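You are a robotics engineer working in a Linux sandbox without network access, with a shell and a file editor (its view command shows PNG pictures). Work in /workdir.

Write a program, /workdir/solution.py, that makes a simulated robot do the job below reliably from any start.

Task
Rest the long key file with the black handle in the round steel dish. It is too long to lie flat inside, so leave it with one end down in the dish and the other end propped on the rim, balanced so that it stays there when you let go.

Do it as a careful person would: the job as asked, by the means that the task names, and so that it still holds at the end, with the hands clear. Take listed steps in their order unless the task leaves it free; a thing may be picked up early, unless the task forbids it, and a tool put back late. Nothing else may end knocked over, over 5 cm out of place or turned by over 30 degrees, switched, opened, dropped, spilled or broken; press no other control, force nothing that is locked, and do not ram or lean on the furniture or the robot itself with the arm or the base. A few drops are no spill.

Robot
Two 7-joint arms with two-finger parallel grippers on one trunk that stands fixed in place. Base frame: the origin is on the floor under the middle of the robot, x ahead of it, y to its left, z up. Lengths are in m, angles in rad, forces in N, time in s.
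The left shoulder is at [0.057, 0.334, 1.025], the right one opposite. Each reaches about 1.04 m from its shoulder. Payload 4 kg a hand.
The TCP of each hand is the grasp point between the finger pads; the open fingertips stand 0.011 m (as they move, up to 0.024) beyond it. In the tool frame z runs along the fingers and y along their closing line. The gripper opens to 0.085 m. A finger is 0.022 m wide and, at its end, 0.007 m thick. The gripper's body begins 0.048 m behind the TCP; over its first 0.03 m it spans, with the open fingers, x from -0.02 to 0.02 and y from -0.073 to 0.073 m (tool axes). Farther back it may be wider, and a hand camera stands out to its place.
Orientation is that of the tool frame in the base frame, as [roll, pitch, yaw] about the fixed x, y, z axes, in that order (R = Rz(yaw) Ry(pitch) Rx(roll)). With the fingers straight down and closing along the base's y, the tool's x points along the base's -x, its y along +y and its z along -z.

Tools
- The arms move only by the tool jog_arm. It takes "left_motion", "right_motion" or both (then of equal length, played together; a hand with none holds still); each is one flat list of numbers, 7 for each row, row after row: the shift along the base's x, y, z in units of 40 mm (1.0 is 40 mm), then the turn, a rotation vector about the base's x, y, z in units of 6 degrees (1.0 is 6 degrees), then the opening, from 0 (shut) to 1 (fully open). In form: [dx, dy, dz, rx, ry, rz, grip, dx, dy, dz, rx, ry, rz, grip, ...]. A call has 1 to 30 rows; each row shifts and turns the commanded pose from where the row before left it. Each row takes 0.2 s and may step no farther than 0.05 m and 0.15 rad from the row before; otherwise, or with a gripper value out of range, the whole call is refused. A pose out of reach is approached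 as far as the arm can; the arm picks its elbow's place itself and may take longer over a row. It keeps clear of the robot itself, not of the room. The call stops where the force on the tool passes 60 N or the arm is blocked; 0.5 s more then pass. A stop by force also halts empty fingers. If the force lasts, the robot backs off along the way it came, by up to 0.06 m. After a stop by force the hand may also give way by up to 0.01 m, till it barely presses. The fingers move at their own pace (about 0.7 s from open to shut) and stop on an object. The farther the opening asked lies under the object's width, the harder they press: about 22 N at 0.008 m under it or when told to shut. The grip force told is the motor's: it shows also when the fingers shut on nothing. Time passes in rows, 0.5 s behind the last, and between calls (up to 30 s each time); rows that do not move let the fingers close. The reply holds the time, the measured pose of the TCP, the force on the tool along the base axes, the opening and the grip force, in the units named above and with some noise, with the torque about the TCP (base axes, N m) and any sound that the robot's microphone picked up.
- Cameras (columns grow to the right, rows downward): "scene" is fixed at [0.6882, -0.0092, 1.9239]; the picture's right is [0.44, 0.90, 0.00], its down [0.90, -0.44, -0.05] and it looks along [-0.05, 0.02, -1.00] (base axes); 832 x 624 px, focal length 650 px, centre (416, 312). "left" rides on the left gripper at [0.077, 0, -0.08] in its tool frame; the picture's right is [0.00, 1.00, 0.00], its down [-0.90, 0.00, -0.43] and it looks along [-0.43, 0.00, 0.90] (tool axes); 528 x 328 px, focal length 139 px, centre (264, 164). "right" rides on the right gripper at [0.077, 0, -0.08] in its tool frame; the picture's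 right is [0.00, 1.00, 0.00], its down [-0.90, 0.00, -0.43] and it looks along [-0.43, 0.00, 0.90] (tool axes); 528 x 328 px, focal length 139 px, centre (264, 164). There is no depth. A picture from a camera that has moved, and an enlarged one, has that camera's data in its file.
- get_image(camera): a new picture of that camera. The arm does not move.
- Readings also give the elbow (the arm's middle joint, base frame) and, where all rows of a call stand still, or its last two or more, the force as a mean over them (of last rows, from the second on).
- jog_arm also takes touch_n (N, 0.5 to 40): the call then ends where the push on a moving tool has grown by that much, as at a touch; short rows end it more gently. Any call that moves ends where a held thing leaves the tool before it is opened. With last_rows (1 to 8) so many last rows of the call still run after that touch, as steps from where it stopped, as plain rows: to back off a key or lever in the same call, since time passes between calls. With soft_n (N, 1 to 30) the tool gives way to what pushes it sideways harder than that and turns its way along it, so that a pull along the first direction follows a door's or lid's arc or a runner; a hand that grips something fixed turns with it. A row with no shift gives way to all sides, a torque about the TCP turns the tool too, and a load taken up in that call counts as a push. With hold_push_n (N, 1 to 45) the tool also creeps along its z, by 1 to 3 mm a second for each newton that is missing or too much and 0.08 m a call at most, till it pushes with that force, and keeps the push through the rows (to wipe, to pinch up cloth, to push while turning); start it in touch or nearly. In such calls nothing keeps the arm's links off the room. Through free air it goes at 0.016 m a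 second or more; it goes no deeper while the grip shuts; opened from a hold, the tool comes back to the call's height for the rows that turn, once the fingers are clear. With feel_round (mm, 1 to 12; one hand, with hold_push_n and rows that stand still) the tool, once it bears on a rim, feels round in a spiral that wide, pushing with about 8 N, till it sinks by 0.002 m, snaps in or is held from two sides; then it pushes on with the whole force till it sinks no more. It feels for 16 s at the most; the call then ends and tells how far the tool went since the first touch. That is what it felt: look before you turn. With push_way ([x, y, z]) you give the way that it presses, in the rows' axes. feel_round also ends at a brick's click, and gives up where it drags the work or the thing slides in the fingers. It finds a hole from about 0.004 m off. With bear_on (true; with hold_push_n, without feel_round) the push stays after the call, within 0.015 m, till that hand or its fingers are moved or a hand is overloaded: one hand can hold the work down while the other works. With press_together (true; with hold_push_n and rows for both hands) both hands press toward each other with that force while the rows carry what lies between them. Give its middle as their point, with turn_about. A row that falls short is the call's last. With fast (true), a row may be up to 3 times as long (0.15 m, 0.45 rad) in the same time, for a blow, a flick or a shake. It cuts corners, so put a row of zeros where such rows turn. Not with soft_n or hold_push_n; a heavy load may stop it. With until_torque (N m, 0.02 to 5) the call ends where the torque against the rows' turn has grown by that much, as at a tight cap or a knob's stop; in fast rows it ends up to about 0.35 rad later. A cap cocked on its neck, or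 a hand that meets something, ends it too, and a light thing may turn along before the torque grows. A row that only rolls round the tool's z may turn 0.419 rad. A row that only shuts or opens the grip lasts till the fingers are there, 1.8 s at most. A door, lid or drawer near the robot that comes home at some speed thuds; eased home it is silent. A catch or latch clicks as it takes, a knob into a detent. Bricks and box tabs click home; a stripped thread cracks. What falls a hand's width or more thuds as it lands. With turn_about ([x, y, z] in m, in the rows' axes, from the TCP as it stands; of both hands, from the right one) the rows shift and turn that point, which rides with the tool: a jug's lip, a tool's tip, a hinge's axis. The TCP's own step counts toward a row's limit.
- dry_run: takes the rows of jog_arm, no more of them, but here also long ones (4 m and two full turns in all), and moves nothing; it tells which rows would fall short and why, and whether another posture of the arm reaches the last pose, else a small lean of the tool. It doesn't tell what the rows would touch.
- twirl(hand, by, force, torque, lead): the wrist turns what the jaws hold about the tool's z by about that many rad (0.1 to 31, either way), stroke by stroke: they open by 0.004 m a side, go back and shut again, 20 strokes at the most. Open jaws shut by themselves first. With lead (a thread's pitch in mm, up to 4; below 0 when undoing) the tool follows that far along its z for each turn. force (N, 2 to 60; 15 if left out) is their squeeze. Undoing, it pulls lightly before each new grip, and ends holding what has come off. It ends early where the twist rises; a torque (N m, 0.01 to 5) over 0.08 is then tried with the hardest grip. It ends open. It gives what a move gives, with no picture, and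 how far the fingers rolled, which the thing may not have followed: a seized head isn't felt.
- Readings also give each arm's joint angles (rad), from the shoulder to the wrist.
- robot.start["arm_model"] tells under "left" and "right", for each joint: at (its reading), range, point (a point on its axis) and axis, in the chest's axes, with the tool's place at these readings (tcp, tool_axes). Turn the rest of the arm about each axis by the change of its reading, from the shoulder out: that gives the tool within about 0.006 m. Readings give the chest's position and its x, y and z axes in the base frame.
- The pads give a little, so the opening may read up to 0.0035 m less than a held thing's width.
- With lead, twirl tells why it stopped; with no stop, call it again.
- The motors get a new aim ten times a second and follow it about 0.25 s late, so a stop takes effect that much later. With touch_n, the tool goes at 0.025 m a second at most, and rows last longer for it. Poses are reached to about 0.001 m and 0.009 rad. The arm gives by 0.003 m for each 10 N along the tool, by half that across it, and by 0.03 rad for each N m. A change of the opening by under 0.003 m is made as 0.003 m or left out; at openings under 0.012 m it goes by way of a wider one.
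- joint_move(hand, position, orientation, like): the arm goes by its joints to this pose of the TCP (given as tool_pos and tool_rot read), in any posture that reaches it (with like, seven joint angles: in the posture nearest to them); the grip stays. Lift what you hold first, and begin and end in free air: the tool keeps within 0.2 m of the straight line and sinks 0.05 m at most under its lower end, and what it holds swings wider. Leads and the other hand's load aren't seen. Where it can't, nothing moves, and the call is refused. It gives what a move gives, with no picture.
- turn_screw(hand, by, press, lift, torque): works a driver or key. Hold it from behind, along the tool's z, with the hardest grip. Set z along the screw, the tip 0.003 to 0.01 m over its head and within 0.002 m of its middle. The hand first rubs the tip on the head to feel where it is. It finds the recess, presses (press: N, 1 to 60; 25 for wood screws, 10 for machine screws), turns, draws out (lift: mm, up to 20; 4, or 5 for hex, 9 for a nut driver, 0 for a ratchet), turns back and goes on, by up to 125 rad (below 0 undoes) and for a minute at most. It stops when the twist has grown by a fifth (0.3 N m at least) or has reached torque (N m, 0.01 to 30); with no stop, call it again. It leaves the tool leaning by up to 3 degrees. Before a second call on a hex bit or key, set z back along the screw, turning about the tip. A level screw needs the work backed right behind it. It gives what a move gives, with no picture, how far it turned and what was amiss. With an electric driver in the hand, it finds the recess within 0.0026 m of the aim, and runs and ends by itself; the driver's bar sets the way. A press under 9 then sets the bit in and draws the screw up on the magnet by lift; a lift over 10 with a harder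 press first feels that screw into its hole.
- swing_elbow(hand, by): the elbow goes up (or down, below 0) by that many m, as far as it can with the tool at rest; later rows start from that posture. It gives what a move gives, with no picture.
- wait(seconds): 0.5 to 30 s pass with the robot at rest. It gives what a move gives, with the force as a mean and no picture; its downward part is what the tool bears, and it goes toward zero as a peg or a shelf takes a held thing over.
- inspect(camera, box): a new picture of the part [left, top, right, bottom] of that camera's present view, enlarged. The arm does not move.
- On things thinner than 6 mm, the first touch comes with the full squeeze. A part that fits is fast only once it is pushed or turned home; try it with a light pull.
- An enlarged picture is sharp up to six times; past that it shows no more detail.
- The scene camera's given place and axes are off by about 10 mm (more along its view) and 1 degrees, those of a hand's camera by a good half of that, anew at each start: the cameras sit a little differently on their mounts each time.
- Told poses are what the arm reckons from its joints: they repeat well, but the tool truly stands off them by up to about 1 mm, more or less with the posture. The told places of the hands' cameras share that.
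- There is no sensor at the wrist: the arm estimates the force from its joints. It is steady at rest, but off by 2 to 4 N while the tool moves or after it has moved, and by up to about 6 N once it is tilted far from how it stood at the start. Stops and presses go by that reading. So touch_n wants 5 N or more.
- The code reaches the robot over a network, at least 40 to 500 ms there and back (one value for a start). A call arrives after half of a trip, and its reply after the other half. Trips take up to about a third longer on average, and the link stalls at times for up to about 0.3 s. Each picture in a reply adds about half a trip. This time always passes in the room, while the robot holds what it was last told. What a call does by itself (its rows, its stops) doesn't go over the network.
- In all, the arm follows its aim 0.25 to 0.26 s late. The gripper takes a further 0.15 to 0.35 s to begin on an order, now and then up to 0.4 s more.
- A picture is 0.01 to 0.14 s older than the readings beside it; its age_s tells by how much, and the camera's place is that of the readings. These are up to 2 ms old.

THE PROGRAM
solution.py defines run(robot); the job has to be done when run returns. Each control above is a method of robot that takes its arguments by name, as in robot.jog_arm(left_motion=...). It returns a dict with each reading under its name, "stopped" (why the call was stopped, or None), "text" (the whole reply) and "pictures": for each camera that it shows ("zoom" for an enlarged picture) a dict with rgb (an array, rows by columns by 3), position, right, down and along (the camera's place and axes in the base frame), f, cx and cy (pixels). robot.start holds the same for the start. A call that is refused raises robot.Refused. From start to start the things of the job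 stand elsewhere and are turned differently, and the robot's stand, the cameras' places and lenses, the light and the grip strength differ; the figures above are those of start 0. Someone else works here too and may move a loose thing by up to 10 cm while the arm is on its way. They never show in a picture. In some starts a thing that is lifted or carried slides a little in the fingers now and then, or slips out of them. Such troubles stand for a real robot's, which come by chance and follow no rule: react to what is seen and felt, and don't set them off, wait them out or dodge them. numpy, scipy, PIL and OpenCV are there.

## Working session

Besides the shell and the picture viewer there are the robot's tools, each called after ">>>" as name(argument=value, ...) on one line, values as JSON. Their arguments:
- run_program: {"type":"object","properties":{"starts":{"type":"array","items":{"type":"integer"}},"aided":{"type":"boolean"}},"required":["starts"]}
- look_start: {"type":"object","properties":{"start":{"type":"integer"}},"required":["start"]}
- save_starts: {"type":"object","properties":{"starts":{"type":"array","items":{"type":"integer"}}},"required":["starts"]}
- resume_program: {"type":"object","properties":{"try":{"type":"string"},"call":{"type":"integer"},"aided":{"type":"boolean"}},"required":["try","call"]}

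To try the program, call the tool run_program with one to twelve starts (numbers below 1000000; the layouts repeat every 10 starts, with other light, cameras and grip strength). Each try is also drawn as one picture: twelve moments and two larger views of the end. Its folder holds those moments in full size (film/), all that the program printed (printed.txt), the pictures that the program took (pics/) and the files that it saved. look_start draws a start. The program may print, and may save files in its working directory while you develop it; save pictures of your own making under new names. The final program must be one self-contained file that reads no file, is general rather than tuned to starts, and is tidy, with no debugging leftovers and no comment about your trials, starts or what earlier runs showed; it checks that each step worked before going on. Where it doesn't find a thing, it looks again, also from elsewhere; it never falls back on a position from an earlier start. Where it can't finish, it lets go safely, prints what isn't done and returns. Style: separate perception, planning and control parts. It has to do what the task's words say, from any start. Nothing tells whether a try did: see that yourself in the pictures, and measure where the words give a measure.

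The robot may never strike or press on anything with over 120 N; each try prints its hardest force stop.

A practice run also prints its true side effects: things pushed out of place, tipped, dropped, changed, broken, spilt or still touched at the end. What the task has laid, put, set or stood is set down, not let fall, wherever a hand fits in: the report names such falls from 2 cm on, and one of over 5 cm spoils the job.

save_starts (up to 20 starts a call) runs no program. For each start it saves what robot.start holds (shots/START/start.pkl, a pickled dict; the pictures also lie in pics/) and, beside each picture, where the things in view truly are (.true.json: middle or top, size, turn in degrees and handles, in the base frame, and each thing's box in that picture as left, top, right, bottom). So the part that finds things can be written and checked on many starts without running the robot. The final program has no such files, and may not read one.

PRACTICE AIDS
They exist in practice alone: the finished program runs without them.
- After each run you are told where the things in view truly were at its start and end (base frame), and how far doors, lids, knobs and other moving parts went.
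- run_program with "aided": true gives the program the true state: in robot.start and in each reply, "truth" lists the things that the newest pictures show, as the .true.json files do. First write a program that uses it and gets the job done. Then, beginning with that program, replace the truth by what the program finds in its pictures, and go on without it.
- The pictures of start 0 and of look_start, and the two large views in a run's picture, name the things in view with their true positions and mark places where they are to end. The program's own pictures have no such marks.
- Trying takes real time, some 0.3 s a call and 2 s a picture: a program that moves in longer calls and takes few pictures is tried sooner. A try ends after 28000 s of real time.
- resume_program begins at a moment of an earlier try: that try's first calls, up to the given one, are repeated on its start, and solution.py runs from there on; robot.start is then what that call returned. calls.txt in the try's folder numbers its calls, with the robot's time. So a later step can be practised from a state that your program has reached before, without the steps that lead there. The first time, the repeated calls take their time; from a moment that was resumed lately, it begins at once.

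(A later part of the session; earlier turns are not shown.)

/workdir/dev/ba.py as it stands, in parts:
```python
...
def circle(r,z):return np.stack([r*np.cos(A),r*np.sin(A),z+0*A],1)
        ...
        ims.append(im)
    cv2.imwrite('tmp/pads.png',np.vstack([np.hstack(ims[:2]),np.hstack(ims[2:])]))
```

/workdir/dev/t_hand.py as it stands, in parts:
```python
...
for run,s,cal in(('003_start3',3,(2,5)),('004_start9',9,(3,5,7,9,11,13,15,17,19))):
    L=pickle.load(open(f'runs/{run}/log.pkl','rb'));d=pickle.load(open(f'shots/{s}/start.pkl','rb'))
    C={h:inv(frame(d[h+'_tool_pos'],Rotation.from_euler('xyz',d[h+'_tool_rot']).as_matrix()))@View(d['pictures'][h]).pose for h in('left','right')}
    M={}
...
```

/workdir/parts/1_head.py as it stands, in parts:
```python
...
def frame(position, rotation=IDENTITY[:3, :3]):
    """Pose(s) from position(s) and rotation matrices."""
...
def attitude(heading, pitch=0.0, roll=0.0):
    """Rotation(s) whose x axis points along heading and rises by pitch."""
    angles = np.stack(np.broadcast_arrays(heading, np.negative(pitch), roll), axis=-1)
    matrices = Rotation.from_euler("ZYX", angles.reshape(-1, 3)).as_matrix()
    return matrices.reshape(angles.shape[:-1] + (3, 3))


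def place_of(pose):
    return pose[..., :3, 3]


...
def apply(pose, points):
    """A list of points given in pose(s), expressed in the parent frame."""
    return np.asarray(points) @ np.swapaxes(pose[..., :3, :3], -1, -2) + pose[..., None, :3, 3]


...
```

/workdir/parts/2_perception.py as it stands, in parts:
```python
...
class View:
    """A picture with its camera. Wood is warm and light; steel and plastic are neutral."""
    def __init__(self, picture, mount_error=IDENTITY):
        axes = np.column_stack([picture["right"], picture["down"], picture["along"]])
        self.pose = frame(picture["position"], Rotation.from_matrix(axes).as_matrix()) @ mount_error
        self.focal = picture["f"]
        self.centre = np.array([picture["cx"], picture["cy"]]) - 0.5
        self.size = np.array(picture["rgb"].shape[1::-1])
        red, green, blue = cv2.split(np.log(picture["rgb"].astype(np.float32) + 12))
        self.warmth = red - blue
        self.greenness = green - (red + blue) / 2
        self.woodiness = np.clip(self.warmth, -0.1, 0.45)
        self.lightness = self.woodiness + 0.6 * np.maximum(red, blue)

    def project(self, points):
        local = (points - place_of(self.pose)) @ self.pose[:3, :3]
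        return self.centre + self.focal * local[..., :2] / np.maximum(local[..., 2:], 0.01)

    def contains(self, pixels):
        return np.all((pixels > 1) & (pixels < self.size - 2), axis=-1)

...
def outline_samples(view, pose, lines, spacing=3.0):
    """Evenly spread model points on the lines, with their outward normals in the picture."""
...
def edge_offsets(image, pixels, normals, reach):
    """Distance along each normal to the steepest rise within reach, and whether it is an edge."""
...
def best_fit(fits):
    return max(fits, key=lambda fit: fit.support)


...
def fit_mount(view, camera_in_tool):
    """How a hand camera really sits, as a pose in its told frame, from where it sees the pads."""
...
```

>>> run_program(starts=[20,21,22,23,54,25,26,27,28,29], aided=true)

```text
start 20: the program ran to its end; ended at 20 s after 11 calls; force stops 0; side effects: none; picture: runs/007_start20/film.png
truly, at the start (base frame, m): key file middle [0.734, 0.301, 0.857], turned 92.0 degrees; steel parts dish middle [0.846, -0.142, 0.871], turned -50.0 degrees
truly, at the end (base frame, m): key file middle [0.734, 0.301, 0.857], turned 92.0 degrees; steel parts dish middle [0.846, -0.142, 0.871], turned -50.0 degrees; lock cylinder middle [0.79, -0.32, 0.866], turned 90.0 degrees; padlock middle [0.879, -0.349, 0.858], turned -20.0 degrees; plug follower middle [0.852, 0.03, 0.856], turned -84.0 degrees; main bench picks drawer middle [0.677, -0.156, 0.74], slid to 0.0 (shut 0.0, open 0.32); tension wrench middle [0.919, 0.042, 0.853], turned -94.0 degrees; ignition plug middle [1.06, -0.175, 0.927], turned to 0.0 degrees (shut 0.0, open 90.0); rake pick middle [0.962, 0.055, 0.852], turned -86.0 degrees; door key middle [0.862, 0.169, 0.851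], turned -90.0 degrees
truly, parts that move: main bench cells drawer slides from 0 (shut) to 320 (open) mm: 0 at the start, 0 to 0 on the way, 0 at the end; tweezers arm turns from 0 (shut) to 3 (open) degrees: -0 at the start, -0 to -0 on the way, -0 at the end; main bench picks drawer slides from 0 (shut) to 320 (open) mm: 0 at the start, 0 to 0 on the way, 0 at the end; ignition plug turns from 0 (shut) to 90 (open) degrees: 0 at the start, 0 to 0 on the way, 0 at the end
start left [('key file', [0.734, 0.301, 0.857], 92.0, 0, [0.85, 0.865]), ('steel parts dish', [0.846, -0.142, 0.871], -50.0, 0, [0.85, 0.892])]
start right [('key file', [0.734, 0.301, 0.857], 92.0, 0, [0.85, 0.865]), ('steel parts dish', [0.846, -0.142, 0.871], -50.0, 0, [0.85, 0.892])]
left t 6.7 err mm [-0.7 -1.5 -0.6] deg [ 0.08 -0.08 -0.18] None w 0.0852 0.2 F [2.5, 2.0, 1.9] [-0.34, 0.62, -0.16] q [-0.403, 0.363, -0.609, 1.691, 0.408, 0.651, -0.339] [0.1919, 0.3931, 1.419]
fing left [('key file', [0.734, 0.301, 0.857], 92.0, 0, [0.85, 0.865]), ('steel parts dish', [0.846, -0.142, 0.871], -50.0, 0, [0.85, 0.892])]
file left [('key file', [0.734, 0.301, 0.857], 92.0, 0, [0.85, 0.865]), ('steel parts dish', [0.846, -0.142, 0.871], -50.0, 0, [0.85, 0.892])]
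left t 11.9 err mm [-1.   0.5  0. ] deg [-0.09 -0.31  0.13] None w 0.0852 0.1 F [-0.1, 3.1, 1.0] [-0.19, 0.1, -0.05] q [-1.162, -0.222, -0.169, 1.845, -0.511, 1.264, 1.129] [0.0181, 0.247, 1.4349]
right t 17.7 err mm [-0.7 -0.5  1.5] deg [ 0.1  -0.06  0.  ] None w 0.0852 0.0 F [-0.9, 2.7, -2.6] [-0.51, -0.48, -0.19] q [0.487, 0.613, 0.482, 1.199, -0.405, 0.88, 0.258] [0.2792, -0.2212, 1.3679]
fing right [('key file', [0.734, 0.301, 0.857], 92.0, 0, [0.85, 0.865]), ('steel parts dish', [0.846, -0.142, 0.871], -50.0, 0, [0.85, 0.892])]
dish right [('key file', [0.734, 0.301, 0.857], 92.0, 0, [0.85, 0.865]), ('steel parts dish', [0.846, -0.142, 0.871], -50.0, 0, [0.85, 0.892])]

start 21: the program ran to its end; ended at 21 s after 11 calls; force stops 0; side effects: none; picture: runs/007_start21/film.png
truly, at the start (base frame, m): key file middle [0.624, 0.425, 0.857], turned 103.0 degrees; steel parts dish middle [0.739, 0.002, 0.871], turned 5.0 degrees
truly, at the end (base frame, m): key file middle [0.624, 0.425, 0.857], turned 103.0 degrees; steel parts dish middle [0.739, 0.002, 0.871], turned 5.0 degrees; main bench picks drawer middle [0.727, -0.106, 0.74], slid to 0.0 (shut 0.0, open 0.32); plug follower middle [0.84, 0.156, 0.856], turned -84.0 degrees; lock cylinder middle [0.84, -0.27, 0.866], turned 90.0 degrees; tension wrench middle [0.907, 0.168, 0.853], turned -94.0 degrees; padlock middle [0.929, -0.3, 0.858], turned -20.0 degrees; rake pick middle [0.95, 0.181, 0.852], turned -86.0 degrees; door key middle [0.85, 0.295, 0.851], turned -90.0 degrees
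truly, parts that move: main bench cells drawer slides from 0 (shut) to 320 (open) mm: 0 at the start, 0 to 0 on the way, 0 at the end; main bench picks drawer slides from 0 (shut) to 320 (open) mm: 0 at the start, 0 to 0 on the way, 0 at the end
start left [('key file', [0.624, 0.425, 0.857], 103.0, 0, [0.85, 0.865]), ('steel parts dish', [0.739, 0.002, 0.871], 5.0, 0, [0.85, 0.892])]
start right [('key file', [0.624, 0.425, 0.857], 103.0, 0, [0.85, 0.865]), ('steel parts dish', [0.739, 0.002, 0.871], 5.0, 0, [0.85, 0.892])]
left t 7.1 err mm [ 0.2 -0.9  1. ] deg [-0.06 -0.09 -0.1 ] None w 0.0853 0.0 F [-2.5, 0.5, -0.3] [-0.09, -0.45, -0.22] q [0.539, 0.07, 0.763, 2.012, -0.138, 0.557, 0.143] [0.092, 0.319, 1.4439]
fing left [('key file', [0.624, 0.425, 0.857], 103.0, 0, [0.85, 0.865]), ('steel parts dish', [0.739, 0.002, 0.871], 5.0, 0, [0.85, 0.892])]
file left [('key file', [0.624, 0.425, 0.857], 103.0, 0, [0.85, 0.865]), ('steel parts dish', [0.739, 0.002, 0.871], 5.0, 0, [0.85, 0.892])]
left t 12.1 err mm [-0.6 -0.2 -0.4] deg [-0.06 -0.09 -0.04] None w 0.0853 0.0 F [-2.0, 1.9, -1.6] [-0.21, -0.45, -0.32] q [0.325, -0.447, 0.648, 1.902, 0.197, 1.082, 0.133] [-0.107, 0.393, 1.4058]
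right t 17.5 err mm [-0.8 -1.7  0.1] deg [ 0.26 -0.02 -0.03] None w 0.0853 0.0 F [0.1, 1.5, -1.5] [-0.33, -0.12, -0.03] q [0.81, 0.499, 0.585, 1.419, -0.449, 0.803, 0.33] [0.205, -0.1859, 1.393]
fing right [('key file', [0.624, 0.425, 0.857], 103.0, 0, [0.85, 0.865]), ('steel parts dish', [0.739, 0.002, 0.871], 5.0, 0, [0.85, 0.892])]
dish right [('key file', [0.624, 0.425, 0.857], 103.0, 0, [0.85, 0.865]), ('steel parts dish', [0.739, 0.002, 0.871], 5.0, 0, [0.85, 0.892])]

start 22: the program ran to its end; ended at 19 s after 11 calls; force stops 0; side effects: none; picture: runs/007_start22/film.png
truly, at the start (base frame, m): key file middle [0.661, 0.112, 0.857], turned 6.0 degrees; steel parts dish middle [0.705, -0.307, 0.871], turned 49.0 degrees
truly, at the end (base frame, m): key file middle [0.661, 0.112, 0.857], turned 6.0 degrees; steel parts dish middle [0.705, -0.307, 0.871], turned 49.0 degrees; lock cylinder middle [0.84, -0.32, 0.866], turned 90.0 degrees; plug follower middle [0.84, -0.144, 0.856], turned -84.0 degrees; main bench picks drawer middle [0.727, -0.156, 0.74], slid to 0.0 (shut 0.0, open 0.32); padlock middle [0.929, -0.35, 0.858], turned -20.0 degrees; tension wrench middle [0.907, -0.132, 0.853], turned -94.0 degrees; door key middle [0.85, -0.005, 0.851], turned -90.0 degrees
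truly, parts that move: main bench cells drawer slides from 0 (shut) to 320 (open) mm: 0 at the start, 0 to 0 on the way, 0 at the end; main bench picks drawer slides from 0 (shut) to 320 (open) mm: 0 at the start, 0 to 0 on the way, 0 at the end
start left [('key file', [0.661, 0.112, 0.857], 6.0, 0, [0.85, 0.865]), ('steel parts dish', [0.705, -0.307, 0.871], 49.0, 0, [0.85, 0.892])]
start right [('key file', [0.661, 0.112, 0.857], 6.0, 0, [0.85, 0.865]), ('steel parts dish', [0.705, -0.307, 0.871], 49.0, 0, [0.85, 0.892])]
left t 5.8 err mm [-0.5  1.   1.1] deg [-0.43  0.07  0.21] None w 0.0851 0.0 F [-0.9, 0.0, -1.8] [-0.11, -0.03, 0.17] q [0.555, 0.218, 0.264, 1.819, -0.141, 0.59, 0.127] [0.1422, 0.2859, 1.4351]
fing left [('key file', [0.661, 0.112, 0.857], 6.0, 0, [0.85, 0.865]), ('steel parts dish', [0.705, -0.307, 0.871], 49.0, 0, [0.85, 0.892])]
file left [('key file', [0.661, 0.112, 0.857], 6.0, 0, [0.85, 0.865]), ('steel parts dish', [0.705, -0.307, 0.871], 49.0, 0, [0.85, 0.892])]
left t 10.6 err mm [-0.8 -0.7 -0.1] deg [ 0.28 -0.19  0.02] None w 0.0851 0.2 F [-0.8, 1.1, -1.5] [-0.17, -0.06, 0.05] q [0.264, -0.302, 0.932, 1.794, -0.211, 1.25, 1.068] [-0.054, 0.369, 1.428]
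right t 16.7 err mm [0.1 0.1 0.8] deg [ 0.07  0.32 -0.22] None w 0.0851 0.0 F [1.7, -1.4, 0.6] [0.14, 0.12, 0.05] q [-0.192, 0.241, -0.281, 1.745, 0.133, 0.651, -0.115] [0.156, -0.354, 1.4338]
fing right [('key file', [0.661, 0.112, 0.857], 6.0, 0, [0.85, 0.865]), ('steel parts dish', [0.705, -0.307, 0.871], 49.0, 0, [0.85, 0.892])]
dish right [('key file', [0.661, 0.112, 0.857], 6.0, 0, [0.85, 0.865]), ('steel parts dish', [0.705, -0.307, 0.871], 49.0, 0, [0.85, 0.892])]

start 23: the program ran to its end; ended at 19 s after 11 calls; force stops 0; side effects: none; picture: runs/007_start23/film.png
truly, at the start (base frame, m): key file middle [0.63, 0.253, 0.857], turned 107.0 degrees; steel parts dish middle [0.672, -0.127, 0.871], turned 110.0 degrees
truly, at the end (base frame, m): key file middle [0.63, 0.253, 0.857], turned 107.0 degrees; steel parts dish middle [0.672, -0.127, 0.871], turned 110.0 degrees; plug follower middle [0.688, 0.03, 0.856], turned -84.0 degrees; main bench picks drawer middle [0.677, -0.156, 0.74], slid to 0.0 (shut 0.0, open 0.32); lock cylinder middle [0.79, -0.32, 0.866], turned 90.0 degrees; tension wrench middle [0.755, 0.042, 0.853], turned -94.0 degrees; rake pick middle [0.798, 0.055, 0.852], turned -86.0 degrees; padlock middle [0.879, -0.35, 0.858], turned -20.0 degrees; door key middle [0.698, 0.169, 0.851], turned -90.0 degrees
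truly, parts that move: main bench cells drawer slides from 0 (shut) to 320 (open) mm: 0 at the start, 0 to 0 on the way, 0 at the end; main bench picks drawer slides from 0 (shut) to 320 (open) mm: 0 at the start, 0 to 0 on the way, 0 at the end
start left [('key file', [0.63, 0.253, 0.857], 107.0, 0, [0.85, 0.865]), ('steel parts dish', [0.672, -0.127, 0.871], 110.0, 0, [0.85, 0.892])]
start right [('key file', [0.63, 0.253, 0.857], 107.0, 0, [0.85, 0.865]), ('steel parts dish', [0.672, -0.127, 0.871], 110.0, 0, [0.85, 0.892])]
left t 6.3 err mm [-0.2 -0.6  1.1] deg [-0.07  0.1   0.26] None w 0.0852 0.0 F [1.2, 1.0, 2.0] [-0.09, 0.43, -0.13] q [0.602, 0.073, 0.508, 1.995, -0.093, 0.562, 0.089] [0.092, 0.316, 1.4439]
fing left [('key file', [0.63, 0.253, 0.857], 107.0, 0, [0.85, 0.865]), ('steel parts dish', [0.672, -0.127, 0.871], 110.0, 0, [0.85, 0.892])]
file left [('key file', [0.63, 0.253, 0.857], 107.0, 0, [0.85, 0.865]), ('steel parts dish', [0.672, -0.127, 0.871], 110.0, 0, [0.85, 0.892])]
left t 11.2 err mm [ 1.2 -0.5 -0.1] deg [0.03 0.03 0.03] None w 0.0852 0.0 F [-0.4, 1.1, 1.1] [-0.11, 0.04, -0.02] q [0.438, -0.445, 0.852, 1.845, 0.061, 1.147, 0.562] [-0.0971, 0.4119, 1.4072]
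right t 16.6 err mm [-0.7  0.3  0. ] deg [-0.05 -0.1   0.11] None w 0.0852 0.1 F [-1.6, 2.0, 1.0] [-0.6, -0.12, 0.0] q [0.703, 0.225, 0.476, 1.782, -0.218, 0.642, 0.199] [0.1381, -0.2721, 1.4341]
fing right [('key file', [0.63, 0.253, 0.857], 107.0, 0, [0.85, 0.865]), ('steel parts dish', [0.672, -0.127, 0.871], 110.0, 0, [0.85, 0.892])]
dish right [('key file', [0.63, 0.253, 0.857], 107.0, 0, [0.85, 0.865]), ('steel parts dish', [0.672, -0.127, 0.871], 110.0, 0, [0.85, 0.892])]

start 54: the program ran to its end; ended at 19 s after 11 calls; force stops 0; side effects: none; picture: runs/007_start54/film.png
truly, at the start (base frame, m): key file middle [0.652, 0.282, 0.857], turned -156.0 degrees; steel parts dish middle [0.76, -0.211, 0.871], turned -2.0 degrees
truly, at the end (base frame, m): key file middle [0.652, 0.282, 0.857], turned -156.0 degrees; steel parts dish middle [0.76, -0.211, 0.871], turned -2.0 degrees; lock cylinder middle [0.84, -0.32, 0.866], turned 90.0 degrees; main bench picks drawer middle [0.727, -0.156, 0.74], slid to 0.0 (shut 0.0, open 0.32); padlock middle [0.929, -0.35, 0.858], turned -20.0 degrees; plug follower middle [0.84, 0.076, 0.856], turned -84.0 degrees; tension wrench middle [0.907, 0.088, 0.853], turned -94.0 degrees
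truly, parts that move: main bench cells drawer slides from 0 (shut) to 320 (open) mm: 0 at the start, 0 to 0 on the way, 0 at the end; main bench picks drawer slides from 0 (shut) to 320 (open) mm: 0 at the start, 0 to 0 on the way, 0 at the end
start left [('key file', [0.652, 0.282, 0.857], -156.0, 0, [0.85, 0.865]), ('steel parts dish', [0.76, -0.211, 0.871], -2.0, 0, [0.85, 0.892])]
start right [('key file', [0.652, 0.282, 0.857], -156.0, 0, [0.85, 0.865]), ('steel parts dish', [0.76, -0.211, 0.871], -2.0, 0, [0.85, 0.892])]
left t 6.3 err mm [-0.4  0.4 -0.3] deg [ 0.19  0.08 -0.13] None w 0.0853 0.1 F [-0.1, -1.2, 0.0] [0.25, -0.1, 0.02] q [0.096, 0.122, 0.023, 1.937, -0.01, 0.56, 0.019] [0.1121, 0.33, 1.4421]
fing left [('key file', [0.652, 0.282, 0.857], -156.0, 0, [0.85, 0.865]), ('steel parts dish', [0.76, -0.211, 0.871], -2.0, 0, [0.85, 0.892])]
file left [('key file', [0.652, 0.282, 0.857], -156.0, 0, [0.85, 0.865]), ('steel parts dish', [0.76, -0.211, 0.871], -2.0, 0, [0.85, 0.892])]
left t 11.1 err mm [1.4 0.3 0. ] deg [-0.17  0.11 -0.05] None w 0.0853 0.0 F [2.0, -1.0, 1.2] [0.15, 0.24, -0.03] q [-0.19, -0.265, 0.536, 1.847, -0.262, 1.169, 0.876] [-0.046, 0.316, 1.432]
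right t 16.9 err mm [0.2 1.1 0. ] deg [ 0.05 -0.19  0.16] None w 0.0853 0.1 F [2.5, 1.0, 1.3] [-0.03, 0.34, 0.09] q [0.588, 0.396, 0.609, 1.578, -0.408, 0.735, 0.33] [0.2017, -0.243, 1.4109]
fing right [('key file', [0.652, 0.282, 0.857], -156.0, 0, [0.85, 0.865]), ('steel parts dish', [0.76, -0.211, 0.871], -2.0, 0, [0.85, 0.892])]
dish right [('key file', [0.652, 0.282, 0.857], -156.0, 0, [0.85, 0.865]), ('steel parts dish', [0.76, -0.211, 0.871], -2.0, 0, [0.85, 0.892])]

start 25: the program ran to its end; ended at 22 s after 11 calls; force stops 0; side effects: none; picture: runs/007_start25/film.png
truly, at the start (base frame, m): key file middle [0.712, 0.287, 0.857], turned 38.0 degrees; steel parts dish middle [0.708, -0.33, 0.871], turned -167.0 degrees
truly, at the end (base frame, m): key file middle [0.712, 0.287, 0.857], turned 38.0 degrees; steel parts dish middle [0.708, -0.33, 0.871], turned -167.0 degrees; lock cylinder middle [0.89, -0.32, 0.866], turned 90.0 degrees; main bench picks drawer middle [0.777, -0.156, 0.74], slid to 0.0 (shut 0.0, open 0.32); padlock middle [0.979, -0.349, 0.858], turned -20.0 degrees
truly, parts that move: main bench cells drawer slides from 0 (shut) to 320 (open) mm: 0 at the start, 0 to 0 on the way, 0 at the end; main bench picks drawer slides from 0 (shut) to 320 (open) mm: 0 at the start, 0 to 0 on the way, 0 at the end
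start left [('key file', [0.712, 0.287, 0.857], 38.0, 0, [0.85, 0.865]), ('steel parts dish', [0.708, -0.33, 0.871], -167.0, 0, [0.85, 0.892])]
start right [('key file', [0.712, 0.287, 0.857], 38.0, 0, [0.85, 0.865]), ('steel parts dish', [0.708, -0.33, 0.871], -167.0, 0, [0.85, 0.892])]
left t 7.4 err mm [-0.6 -1.2  0.4] deg [ 0.07 -0.2   0.21] None w 0.0851 0.1 F [0.3, -0.1, 0.3] [-0.01, 0.07, 0.01] q [-0.412, 0.314, -0.628, 1.754, 0.387, 0.63, -0.337] [0.173, 0.387, 1.4259]
fing left [('key file', [0.712, 0.287, 0.857], 38.0, 0, [0.85, 0.865]), ('steel parts dish', [0.708, -0.33, 0.871], -167.0, 0, [0.85, 0.892])]
file left [('key file', [0.712, 0.287, 0.857], 38.0, 0, [0.85, 0.865]), ('steel parts dish', [0.708, -0.33, 0.871], -167.0, 0, [0.85, 0.892])]
left t 12.9 err mm [-0.2  0.2 -0.2] deg [-0.07  0.21  0.06] None w 0.0851 0.1 F [1.3, 0.2, -0.1] [0.1, 0.06, 0.0] q [-1.131, -0.209, -0.15, 1.834, -0.501, 1.272, 1.136] [0.0169, 0.2531, 1.436]
right t 19.1 err mm [-0.1 -0.5 -0.5] deg [ 0.18  0.03 -0.01] None w 0.0851 0.1 F [-2.6, -0.7, -0.6] [-0.01, -0.4, 0.07] q [2.695, -0.243, 2.667, 1.77, 0.171, 0.635, -0.099] [0.1559, -0.357, 1.4342]
fing right [('key file', [0.712, 0.287, 0.857], 38.0, 0, [0.85, 0.865]), ('steel parts dish', [0.708, -0.33, 0.871], -167.0, 0, [0.85, 0.892])]
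dish right [('key file', [0.712, 0.287, 0.857], 38.0, 0, [0.85, 0.865]), ('steel parts dish', [0.708, -0.33, 0.871], -167.0, 0, [0.85, 0.892])]

start 26: the program ran to its end; ended at 19 s after 11 calls; force stops 0; side effects: none; picture: runs/007_start26/film.png
truly, at the start (base frame, m): key file middle [0.668, 0.022, 0.857], turned -69.0 degrees; steel parts dish middle [0.631, -0.349, 0.871], turned 152.0 degrees; door key middle [0.85, 0.022, 0.851], turned -90.0 degrees; plug follower middle [0.84, -0.117, 0.856], turned -84.0 degrees; door key middle [0.89, 0.132, 0.851], turned -98.0 degrees
truly, at the end (base frame, m): key file middle [0.668, 0.022, 0.857], turned -69.0 degrees; steel parts dish middle [0.631, -0.349, 0.871], turned 152.0 degrees; lock cylinder middle [0.84, -0.32, 0.866], turned 90.0 degrees; main bench picks drawer middle [0.727, -0.156, 0.74], slid to 0.0 (shut 0.0, open 0.32); plug follower middle [0.84, -0.117, 0.856], turned -84.0 degrees; padlock middle [0.929, -0.349, 0.858], turned -20.0 degrees
truly, parts that move: main bench cells drawer slides from 0 (shut) to 320 (open) mm: 0 at the start, 0 to 0 on the way, 0 at the end; main bench picks drawer slides from 0 (shut) to 320 (open) mm: 0 at the start, 0 to 0 on the way, 0 at the end
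start left [('key file', [0.668, 0.022, 0.857], -69.0, 0, [0.85, 0.865]), ('steel parts dish', [0.631, -0.349, 0.871], 152.0, 0, [0.85, 0.892])]
start right [('key file', [0.668, 0.022, 0.857], -69.0, 0, [0.85, 0.865]), ('steel parts dish', [0.631, -0.349, 0.871], 152.0, 0, [0.85, 0.892])]
left t 5.6 err mm [-0.3 -1.3 -0.1] deg [-0.13 -0.09  0.01] None w 0.0851 0.0 F [0.8, 2.5, -0.2] [-0.52, -0.03, -0.24] q [0.672, 0.316, 0.271, 1.689, -0.171, 0.625, 0.145] [0.167, 0.252, 1.424]
fing left [('key file', [0.668, 0.022, 0.857], -69.0, 0, [0.85, 0.865]), ('steel parts dish', [0.631, -0.349, 0.871], 152.0, 0, [0.85, 0.892])]
file left [('key file', [0.668, 0.022, 0.857], -69.0, 0, [0.85, 0.865]), ('steel parts dish', [0.631, -0.349, 0.871], 152.0, 0, [0.85, 0.892])]
left t 11.4 err mm [ 0.4  0.4 -0.4] deg [ 0.11  0.05 -0.19] None w 0.0851 0.0 F [-1.2, 1.3, 1.9] [-0.28, 0.07, -0.08] q [0.286, -0.227, 1.049, 1.749, -0.302, 1.339, 1.286] [-0.0231, 0.363, 1.4361]
right t 17.4 err mm [-0.6 -1.7  0.6] deg [ 0.18 -0.09  0.23] None w 0.0851 0.1 F [0.6, 3.1, 0.6] [-0.31, 0.05, -0.51] q [1.285, 0.374, 1.738, 1.995, -0.771, 0.822, 0.771] [0.1169, -0.181, 1.4141]
fing right [('key file', [0.668, 0.022, 0.857], -69.0, 0, [0.85, 0.865]), ('steel parts dish', [0.631, -0.349, 0.871], 152.0, 0, [0.85, 0.892])]
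dish right [('key file', [0.668, 0.022, 0.857], -69.0, 0, [0.85, 0.865]), ('steel parts dish', [0.631, -0.349, 0.871], 152.0, 0, [0.85, 0.892])]

start 27: the program ran to its end; ended at 19 s after 11 calls; force stops 0; side effects: none; picture: runs/007_start27/film.png
truly, at the start (base frame, m): key file middle [0.748, 0.219, 0.857], turned 178.0 degrees; steel parts dish middle [0.85, -0.178, 0.871], turned -130.0 degrees
truly, at the end (base frame, m): key file middle [0.748, 0.219, 0.857], turned 178.0 degrees; steel parts dish middle [0.85, -0.178, 0.871], turned -130.0 degrees; lock cylinder middle [0.84, -0.32, 0.866], turned 90.0 degrees; padlock middle [0.929, -0.35, 0.858], turned -20.0 degrees; plug follower middle [0.769, 0.03, 0.856], turned -84.0 degrees; main bench picks drawer middle [0.727, -0.156, 0.74], slid to 0.0 (shut 0.0, open 0.32); tension wrench middle [0.836, 0.042, 0.853], turned -94.0 degrees; rake pick middle [0.879, 0.055, 0.852], turned -86.0 degrees; ignition plug middle [1.11, -0.175, 0.927], turned to 0.0 degrees (shut 0.0, open 90.0); door key middle [0.779, 0.169, 0.851], turned -90.0 degrees
truly, parts that move: main bench cells drawer slides from 0 (shut) to 320 (open) mm: 0 at the start, 0 to 0 on the way, 0 at the end; main bench picks drawer slides from 0 (shut) to 320 (open) mm: 0 at the start, 0 to 0 on the way, 0 at the end; ignition plug turns from 0 (shut) to 90 (open) degrees: 0 at the start, 0 to 0 on the way, 0 at the end
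start left [('key file', [0.748, 0.219, 0.857], 178.0, 0, [0.85, 0.865]), ('steel parts dish', [0.85, -0.178, 0.871], -130.0, 0, [0.85, 0.892])]
start right [('key file', [0.748, 0.219, 0.857], 178.0, 0, [0.85, 0.865]), ('steel parts dish', [0.85, -0.178, 0.871], -130.0, 0, [0.85, 0.892])]
left t 6.5 err mm [-0.2  0.5 -1.4] deg [-0.19 -0.05 -0.22] None w 0.085 0.1 F [-2.0, -0.2, -2.6] [0.03, -0.19, 0.07] q [-0.372, 0.459, -0.773, 1.618, 0.569, 0.714, -0.447] [0.2272, 0.403, 1.4039]
fing left [('key file', [0.748, 0.219, 0.857], 178.0, 0, [0.85, 0.865]), ('steel parts dish', [0.85, -0.178, 0.871], -130.0, 0, [0.85, 0.892])]
file left [('key file', [0.748, 0.219, 0.857], 178.0, 0, [0.85, 0.865]), ('steel parts dish', [0.85, -0.178, 0.871], -130.0, 0, [0.85, 0.892])]
left t 11.6 err mm [ 0.3  0.8 -0.2] deg [ 0.17 -0.34  0.02] None w 0.085 0.1 F [-2.1, -0.5, -1.6] [0.12, -0.29, 0.13] q [-1.491, -0.192, -0.403, 1.812, -0.586, 1.354, 1.333] [0.0471, 0.2481, 1.4369]
right t 17.3 err mm [ 0.2  1.  -1.5] deg [-0.07 -0.04  0.06] None w 0.085 0.1 F [2.5, -0.3, -0.7] [0.0, 0.53, 0.23] q [0.522, 0.63, 0.628, 1.218, -0.524, 0.899, 0.332] [0.2812, -0.211, 1.363]
fing right [('key file', [0.748, 0.219, 0.857], 178.0, 0, [0.85, 0.865]), ('steel parts dish', [0.85, -0.178, 0.871], -130.0, 0, [0.85, 0.892])]
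dish right [('key file', [0.748, 0.219, 0.857], 178.0, 0, [0.85, 0.865]), ('steel parts dish', [0.85, -0.178, 0.871], -130.0, 0, [0.85, 0.892])]

start 28: the program ran to its end; ended at 22 s after 11 calls; force stops 0; side effects: none; picture: runs/007_start28/film.png
truly, at the start (base frame, m): key file middle [0.559, 0.116, 0.857], turned 102.0 degrees; steel parts dish middle [0.776, -0.148, 0.871], turned 26.0 degrees
truly, at the end (base frame, m): key file middle [0.559, 0.116, 0.857], turned 102.0 degrees; steel parts dish middle [0.776, -0.148, 0.871], turned 26.0 degrees; lock cylinder middle [0.79, -0.32, 0.866], turned 90.0 degrees; plug follower middle [0.759, 0.03, 0.856], turned -84.0 degrees; main bench picks drawer middle [0.677, -0.156, 0.74], slid to 0.0 (shut 0.0, open 0.32); padlock middle [0.879, -0.349, 0.858], turned -20.0 degrees; tension wrench middle [0.826, 0.042, 0.853], turned -94.0 degrees; rake pick middle [0.869, 0.055, 0.852], turned -86.0 degrees; door key middle [0.769, 0.169, 0.851], turned -90.0 degrees
truly, parts that move: main bench cells drawer slides from 0 (shut) to 320 (open) mm: 0 at the start, 0 to 0 on the way, 0 at the end; main bench picks drawer slides from 0 (shut) to 320 (open) mm: 0 at the start, 0 to 0 on the way, 0 at the end
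start left [('key file', [0.559, 0.116, 0.857], 102.0, 0, [0.85, 0.865]), ('steel parts dish', [0.776, -0.148, 0.871], 26.0, 0, [0.85, 0.892])]
start right [('key file', [0.559, 0.116, 0.857], 102.0, 0, [0.85, 0.865]), ('steel parts dish', [0.776, -0.148, 0.871], 26.0, 0, [0.85, 0.892])]
left t 6.9 err mm [-0.5 -1.5 -0.8] deg [-0.15 -0.15 -0.21] None w 0.0853 0.1 F [-2.0, 1.2, -0.8] [-0.03, -0.36, -0.2] q [0.164, 0.012, -0.241, 2.065, -0.002, 0.538, 0.007] [0.064, 0.335, 1.4461]
fing left [('key file', [0.559, 0.116, 0.857], 102.0, 0, [0.85, 0.865]), ('steel parts dish', [0.776, -0.148, 0.871], 26.0, 0, [0.85, 0.892])]
file left [('key file', [0.559, 0.116, 0.857], 102.0, 0, [0.85, 0.865]), ('steel parts dish', [0.776, -0.148, 0.871], 26.0, 0, [0.85, 0.892])]
left t 12.6 err mm [-0.3  0.4  0.7] deg [ 0.01  0.1  -0.01] None w 0.0853 0.1 F [-0.8, -0.3, 0.2] [0.08, -0.18, -0.22] q [-0.019, -0.18, 0.819, 1.765, -0.372, 1.34, 1.302] [-0.011, 0.3358, 1.4399]
right t 18.5 err mm [-0.6  0.6  0.4] deg [ 0.26  0.1  -0.18] None w 0.0853 0.0 F [-1.3, 0.2, 0.9] [-0.12, -0.21, -0.04] q [0.653, 0.468, 0.634, 1.477, -0.463, 0.787, 0.346] [0.2172, -0.2181, 1.3988]
fing right [('key file', [0.559, 0.116, 0.857], 102.0, 0, [0.85, 0.865]), ('steel parts dish', [0.776, -0.148, 0.871], 26.0, 0, [0.85, 0.892])]
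dish right [('key file', [0.559, 0.116, 0.857], 102.0, 0, [0.85, 0.865]), ('steel parts dish', [0.776, -0.148, 0.871], 26.0, 0, [0.85, 0.892])]

start 29: the program ran to its end; ended at 18 s after 11 calls; force stops 0; side effects: none; picture: runs/007_start29/film.png
truly, at the start (base frame, m): key file middle [0.723, 0.175, 0.857], turned 42.0 degrees; steel parts dish middle [0.691, -0.142, 0.871], turned -62.0 degrees
truly, at the end (base frame, m): key file middle [0.723, 0.175, 0.857], turned 42.0 degrees; steel parts dish middle [0.691, -0.142, 0.871], turned -62.0 degrees; main bench picks drawer middle [0.777, -0.156, 0.74], slid to 0.0 (shut 0.0, open 0.32); plug follower middle [0.89, -0.082, 0.856], turned -84.0 degrees; lock cylinder middle [0.89, -0.32, 0.866], turned 90.0 degrees; tension wrench middle [0.957, -0.07, 0.853], turned -94.0 degrees; door key middle [0.9, 0.057, 0.851], turned -90.0 degrees
truly, parts that move: main bench cells drawer slides from 0 (shut) to 320 (open) mm: 0 at the start, 0 to 0 on the way, 0 at the end; main bench picks drawer slides from 0 (shut) to 320 (open) mm: 0 at the start, 0 to 0 on the way, 0 at the end
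start left [('key file', [0.723, 0.175, 0.857], 42.0, 0, [0.85, 0.865]), ('steel parts dish', [0.691, -0.142, 0.871], -62.0, 0, [0.85, 0.892])]
start right [('key file', [0.723, 0.175, 0.857], 42.0, 0, [0.85, 0.865]), ('steel parts dish', [0.691, -0.142, 0.871], -62.0, 0, [0.85, 0.892])]
left t 5.9 err mm [-0.2  0.6  0.6] deg [-0.16 -0.34 -0.18] None w 0.0851 0.0 F [-1.9, 0.5, 2.8] [0.03, 0.02, -0.03] q [0.267, 0.309, 0.058, 1.691, -0.045, 0.613, 0.045] [0.1851, 0.3011, 1.4262]
fing left [('key file', [0.723, 0.175, 0.857], 42.0, 0, [0.85, 0.865]), ('steel parts dish', [0.691, -0.142, 0.871], -62.0, 0, [0.85, 0.892])]
file left [('key file', [0.723, 0.175, 0.857], 42.0, 0, [0.85, 0.865]), ('steel parts dish', [0.691, -0.142, 0.871], -62.0, 0, [0.85, 0.892])]
left t 10.5 err mm [-0.2 -0.8 -0.3] deg [0.02 0.21 0.25] None w 0.0851 0.0 F [0.2, 0.7, 2.9] [0.14, 0.21, -0.11] q [-0.218, -0.22, 0.581, 1.815, -0.339, 1.248, 1.096] [-0.0281, 0.3171, 1.436]
right t 16.1 err mm [ 0.6 -0.4 -0.4] deg [ 0.08  0.   -0.16] None w 0.0851 0.0 F [-1.6, -1.7, 0.6] [0.05, 0.03, -0.01] q [0.262, 0.253, -0.028, 1.723, 0.009, 0.642, -0.005] [0.1629, -0.308, 1.4321]
fing right [('key file', [0.723, 0.175, 0.857], 42.0, 0, [0.85, 0.865]), ('steel parts dish', [0.691, -0.142, 0.871], -62.0, 0, [0.85, 0.892])]
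dish right [('key file', [0.723, 0.175, 0.857], 42.0, 0, [0.85, 0.865]), ('steel parts dish', [0.691, -0.142, 0.871], -62.0, 0, [0.85, 0.892])]
```

```bash
cd /workdir; python3 - <<'EOF'
s=open('parts/2_perception.py').read()
s=s.replace("self.woodiness = np.clip(self.warmth, -0.1, 0.45)","self.woodiness = np.minimum(self.warmth, np.percentile(self.warmth, 90))")
open('parts/2_perception.py','w').write(s)
EOF
cat parts/1_head.py parts/2_perception.py > dev/P.py
cat > dev/ba2.py <<'EOF'
import sys,pickle,json,time
sys.path.insert(0,'dev')
from P import *
np.set_printoptions(precision=2,suppress=True,linewidth=170)
def model(g):
    xf,xb,zt,zf,yi,yo,xp,zp,notch,yn,xo=g
    pad=[np.array([[xb,yi,-.021],[xb,yi,.007]]),np.array([[-.007,yi,zt],[.007,yi,zt]]),np.array([[xf,yi+.001,zf],[xf,yo-.001,zf]]),np.array([[xo,yo,.008],[xo,yo,.003]])]
    palm=[np.array([[xp-notch,.001,zp],[xp,yn,zp],[xp,.0145,zp]])]
    r=pad+palm
    return r+[l[::-1]*[1,-1,1] for l in r]
g0=np.array([.0103,-.011,.011,.0103,.0427,.0497,.0195,-.0515,.005,.008,.011]);gs=np.array([.0005,.0005,.0005,.0005,.0003,.0005,.01,.01,.003,.002,.0005])
cams=[]
for s in (20,21,22,23,54,25,26,27,28,29):
    L=pickle.load(open(f'runs/007_start{s}/log.pkl','rb'));d=pickle.load(open(f'shots/{s}/start.pkl','rb'))
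    for h in('left','right'):
        C=inv(frame(d[h+'_tool_pos'],Rotation.from_euler('xyz',d[h+'_tool_rot']).as_matrix()))@View(d['pictures'][h]).pose
        E=[e for e in L if e['cam']==h];T={t['name']:t for t in E[2]['truth']}
        if h=='left':
            f=T['key file'];R=attitude(np.radians(f['yaw']));ob=frame(np.r_[f['centre'][:2],.8575]-R[:,0]*.0475,R),file_outline
        else: ob=frame(np.r_[T['steel parts dish']['centre'][:2],.85]),dish_outline
        m=best_fit(fit_mount(View(e['pic']),C) for e in E[:2]).pose
        cams.append(dict(s=s,h=h,C=C,V=[View(e['pic']) for e in E],ob=ob,x=np.r_[place_of(m),Rotation.from_matrix(m[:3,:3]).as_rotvec(),0,0,0,0,0,0],pics=[e['pic'] for e in E]))
pickle.dump([{k:v for k,v in c.items() if k not in('V','ob')}|{'true':c['ob'][0]} for c in cams],open('tmp/cams.pkl','wb'))
M=lambda x:frame(x[:3],Rotation.from_rotvec(x[3:6]).as_matrix())
def pts(g):
    P=[];D=[]
    for l in model(g):
        for a,b in zip(l[:-1],l[1:]):
            t=np.linspace(.05,.95,12)[:,None];P.append(a+(b-a)*t);D.append(np.tile(b-a,(12,1)))
    return np.vstack(P),np.vstack(D)
def pj(v,T,P):
    q=apply(T,P);return v.centre+v.focal*q[:,:2]/q[:,2:]
g=g0.copy();sig=np.r_[[.005]*3,[.007]*3,.0008,.0008,.0008,.005,.5,.5]
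for reach in(8,6,4,3,3,3,3):
    N=len(cams)*12+len(g);H=np.zeros((N,N));b=np.zeros(N);rep=[]
    for k,c in enumerate(cams):
        P,D=pts(g);T=inv(c['C']@M(c['x']));obs=[]
        for v in c['V'][:2]:
            px=pj(v,T,P);dd=pj(v,T,P+D*.01)-px;n=dd[:,::-1]*[1,-1]/norm(dd,axis=1)[:,None];o,ok=edge_offsets(v.lightness,px,n,reach);obs.append((v,n,px+o[:,None]*n,ok&v.contains(px)))
        v=c['V'][2];told=View(c['pics'][2]).pose;v.pose=told@M(c['x']);op=lambda x:c['ob'][0]@frame(x[6:9],attitude(x[9]))
        im,lines=c['ob'][1](v,op(c['x']));Q,n3=outline_samples(v,op(c['x']),lines);px=v.project(apply(op(c['x']),Q));o,ok3=edge_offsets(im,px,n3,reach);q3=px+o[:,None]*n3
        def res(z):
            x,g=z[:12],z[12:];P,_=pts(g);T=inv(c['C']@M(x))
            return np.concatenate([(((pj(w,T,P)-q)*n).sum(1)+x[10])[ok] for w,n,q,ok in obs]+[(((pj(v,inv(told@M(x))@op(x),Q)-q3)*n3).sum(1)+x[11])[ok3]])
        z=np.r_[c['x'],g];r=res(z);J=np.array([(res(z+1e-6*e)-r)/1e-6 for e in np.eye(len(z))]).T;w=1/((reach/5)**2+r*r)
        idx=np.r_[k*12:k*12+12,N-len(g):N];H[np.ix_(idx,idx)]+=J.T*w@J;b[idx]-=J.T*w@r
        i=idx[:12];H[i,i]+=1/sig**2;b[i]-=c['x']/sig**2;rep.append(np.median(abs(r)))
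    i=np.arange(N-len(g),N);H[i,i]+=1/gs**2;b[i]-=(g-g0)/gs**2
    dz=np.linalg.solve(H,b);g+=dz[-len(g):]
    for k,c in enumerate(cams):c['x']+=dz[k*12:k*12+12]
for c,r in zip(cams,rep):print(c['s'],c['h'],c['x'][:3]*1e3,np.degrees(c['x'][3:6]),c['x'][6:9]*1e3,c['x'][10:],round(r,2))
print(g*1e3)
X=np.array([c['x'] for c in cams]);print(X.mean(0)*1e3,X.std(0)*1e3)
ims=[]
for c in cams[::4]+cams[1::5]:
    for j in (0,):
        v=c['V'][j];im=c['pics'][j]['rgb'][...,::-1].copy()
        for p in pj(v,inv(c['C']@M(c['x'])),pts(g)[0]):cv2.circle(im,tuple(np.round(p).astype(int)),0,(0,255,0),-1)
        ims.append(im)
cv2.imwrite('tmp/pads.png',np.vstack([np.hstack(ims[i:i+3]) for i in(0,3,6)]))
EOF
python3 dev/ba2.py
```

```text
20 left [-4.51  6.36 -8.3 ] [-0.38  0.4  -0.56] [-0.61  0.46 -1.03] [-0.17  0.25] 0.24
20 right [-3.5   2.98  6.42] [ 0.4  -0.05  0.46] [0.71 0.99 0.96] [-0.37  0.89] 0.24
21 left [ 0.11 -4.97 -4.78] [ 0.16 -0.26  0.23] [-0.21 -0.75 -0.65] [0.01 0.13] 0.27
21 right [ 0.32  4.55 11.35] [0.54 0.23 0.17] [-0.52 -0.32  0.28] [-0.2  0.6] 0.13
22 left [-4.55  4.9   5.24] [0.44 0.05 0.23] [ 1.73 -0.74 -0.05] [ 0.07 -0.12] 0.29
22 right [ 5.09  2.88 -9.22] [-0.71  0.18 -0.32] [-2.33 -0.15 -0.49] [-0.05  0.28] 0.13
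23 left [-6.9  -2.59 -5.36] [-0.32  0.74 -0.39] [-0.34  0.93 -0.99] [-0.02 -0.23] 0.25
23 right [ 2.34 -4.96  5.34] [-0.33 -0.21  0.4 ] [ 0.17 -0.08  0.35] [-0.1   0.39] 0.18
54 left [-2.61 -5.17  4.91] [-0.7   0.11  0.82] [ 0.25 -0.75 -0.95] [-0.21 -0.17] 0.34
54 right [ 0.34  2.33 -4.19] [0.48 0.15 0.3 ] [-0.32 -0.25  0.33] [-0.12  0.57] 0.15
25 left [-2.54  4.24 -0.13] [-0.95  0.03 -0.32] [ 0.59 -0.56 -0.12] [ 0.1  -0.17] 0.28
25 right [ -1.57  -4.46 -13.65] [-0.91 -0.33  0.49] [-2.84  0.12 -0.64] [-0.09  0.13] 0.19
26 left [2.08 0.89 9.61] [ 0.07  0.53 -0.1 ] [ 0.67  1.5  -0.46] [-0.49 -0.09] 0.26
26 right [  1.01   2.93 -16.49] [0.5  0.21 0.08] [1.77 1.68 0.95] [0.14 0.61] 0.14
27 left [2.01 0.07 5.9 ] [-0.62 -0.   -0.17] [ 1.4  -0.71 -0.17] [-0.09 -0.04] 0.3
27 right [  1.72   1.57 -14.99] [-0.   -0.3   0.27] [-0.32  0.14  0.49] [-0.42  0.78] 0.18
28 left [-3.76  0.21 -7.22] [0.05 0.38 0.07] [-0.49 -1.7  -0.15] [-0.3   0.22] 0.27
28 right [-1.59 -0.83  8.24] [-0.41 -0.12 -0.16] [ 0.85 -0.27  0.42] [0.22 0.22] 0.14
29 left [-2.98 -0.05 -0.31] [ 0.56  0.76 -0.2 ] [ 1.18 -3.78  0.43] [-0.39  0.3 ] 0.32
29 right [ 1.53 -0.98  0.27] [ 0.4  -0.12 -0.31] [-0.91  0.22  0.25] [-0.25  0.56] 0.2
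[  9.1  -11.1   10.77   9.7   43.01  49.09  19.94 -52.15   5.55   8.72  11.33]
[  -0.9     0.49   -1.37   -1.5     2.08    0.88    0.02   -0.2    -0.06    0.32 -136.65  255.18] [  2.94   3.44   8.26   8.82   5.44   6.05   1.17   1.15   0.59   2.53 191.02 324.6 ]
```

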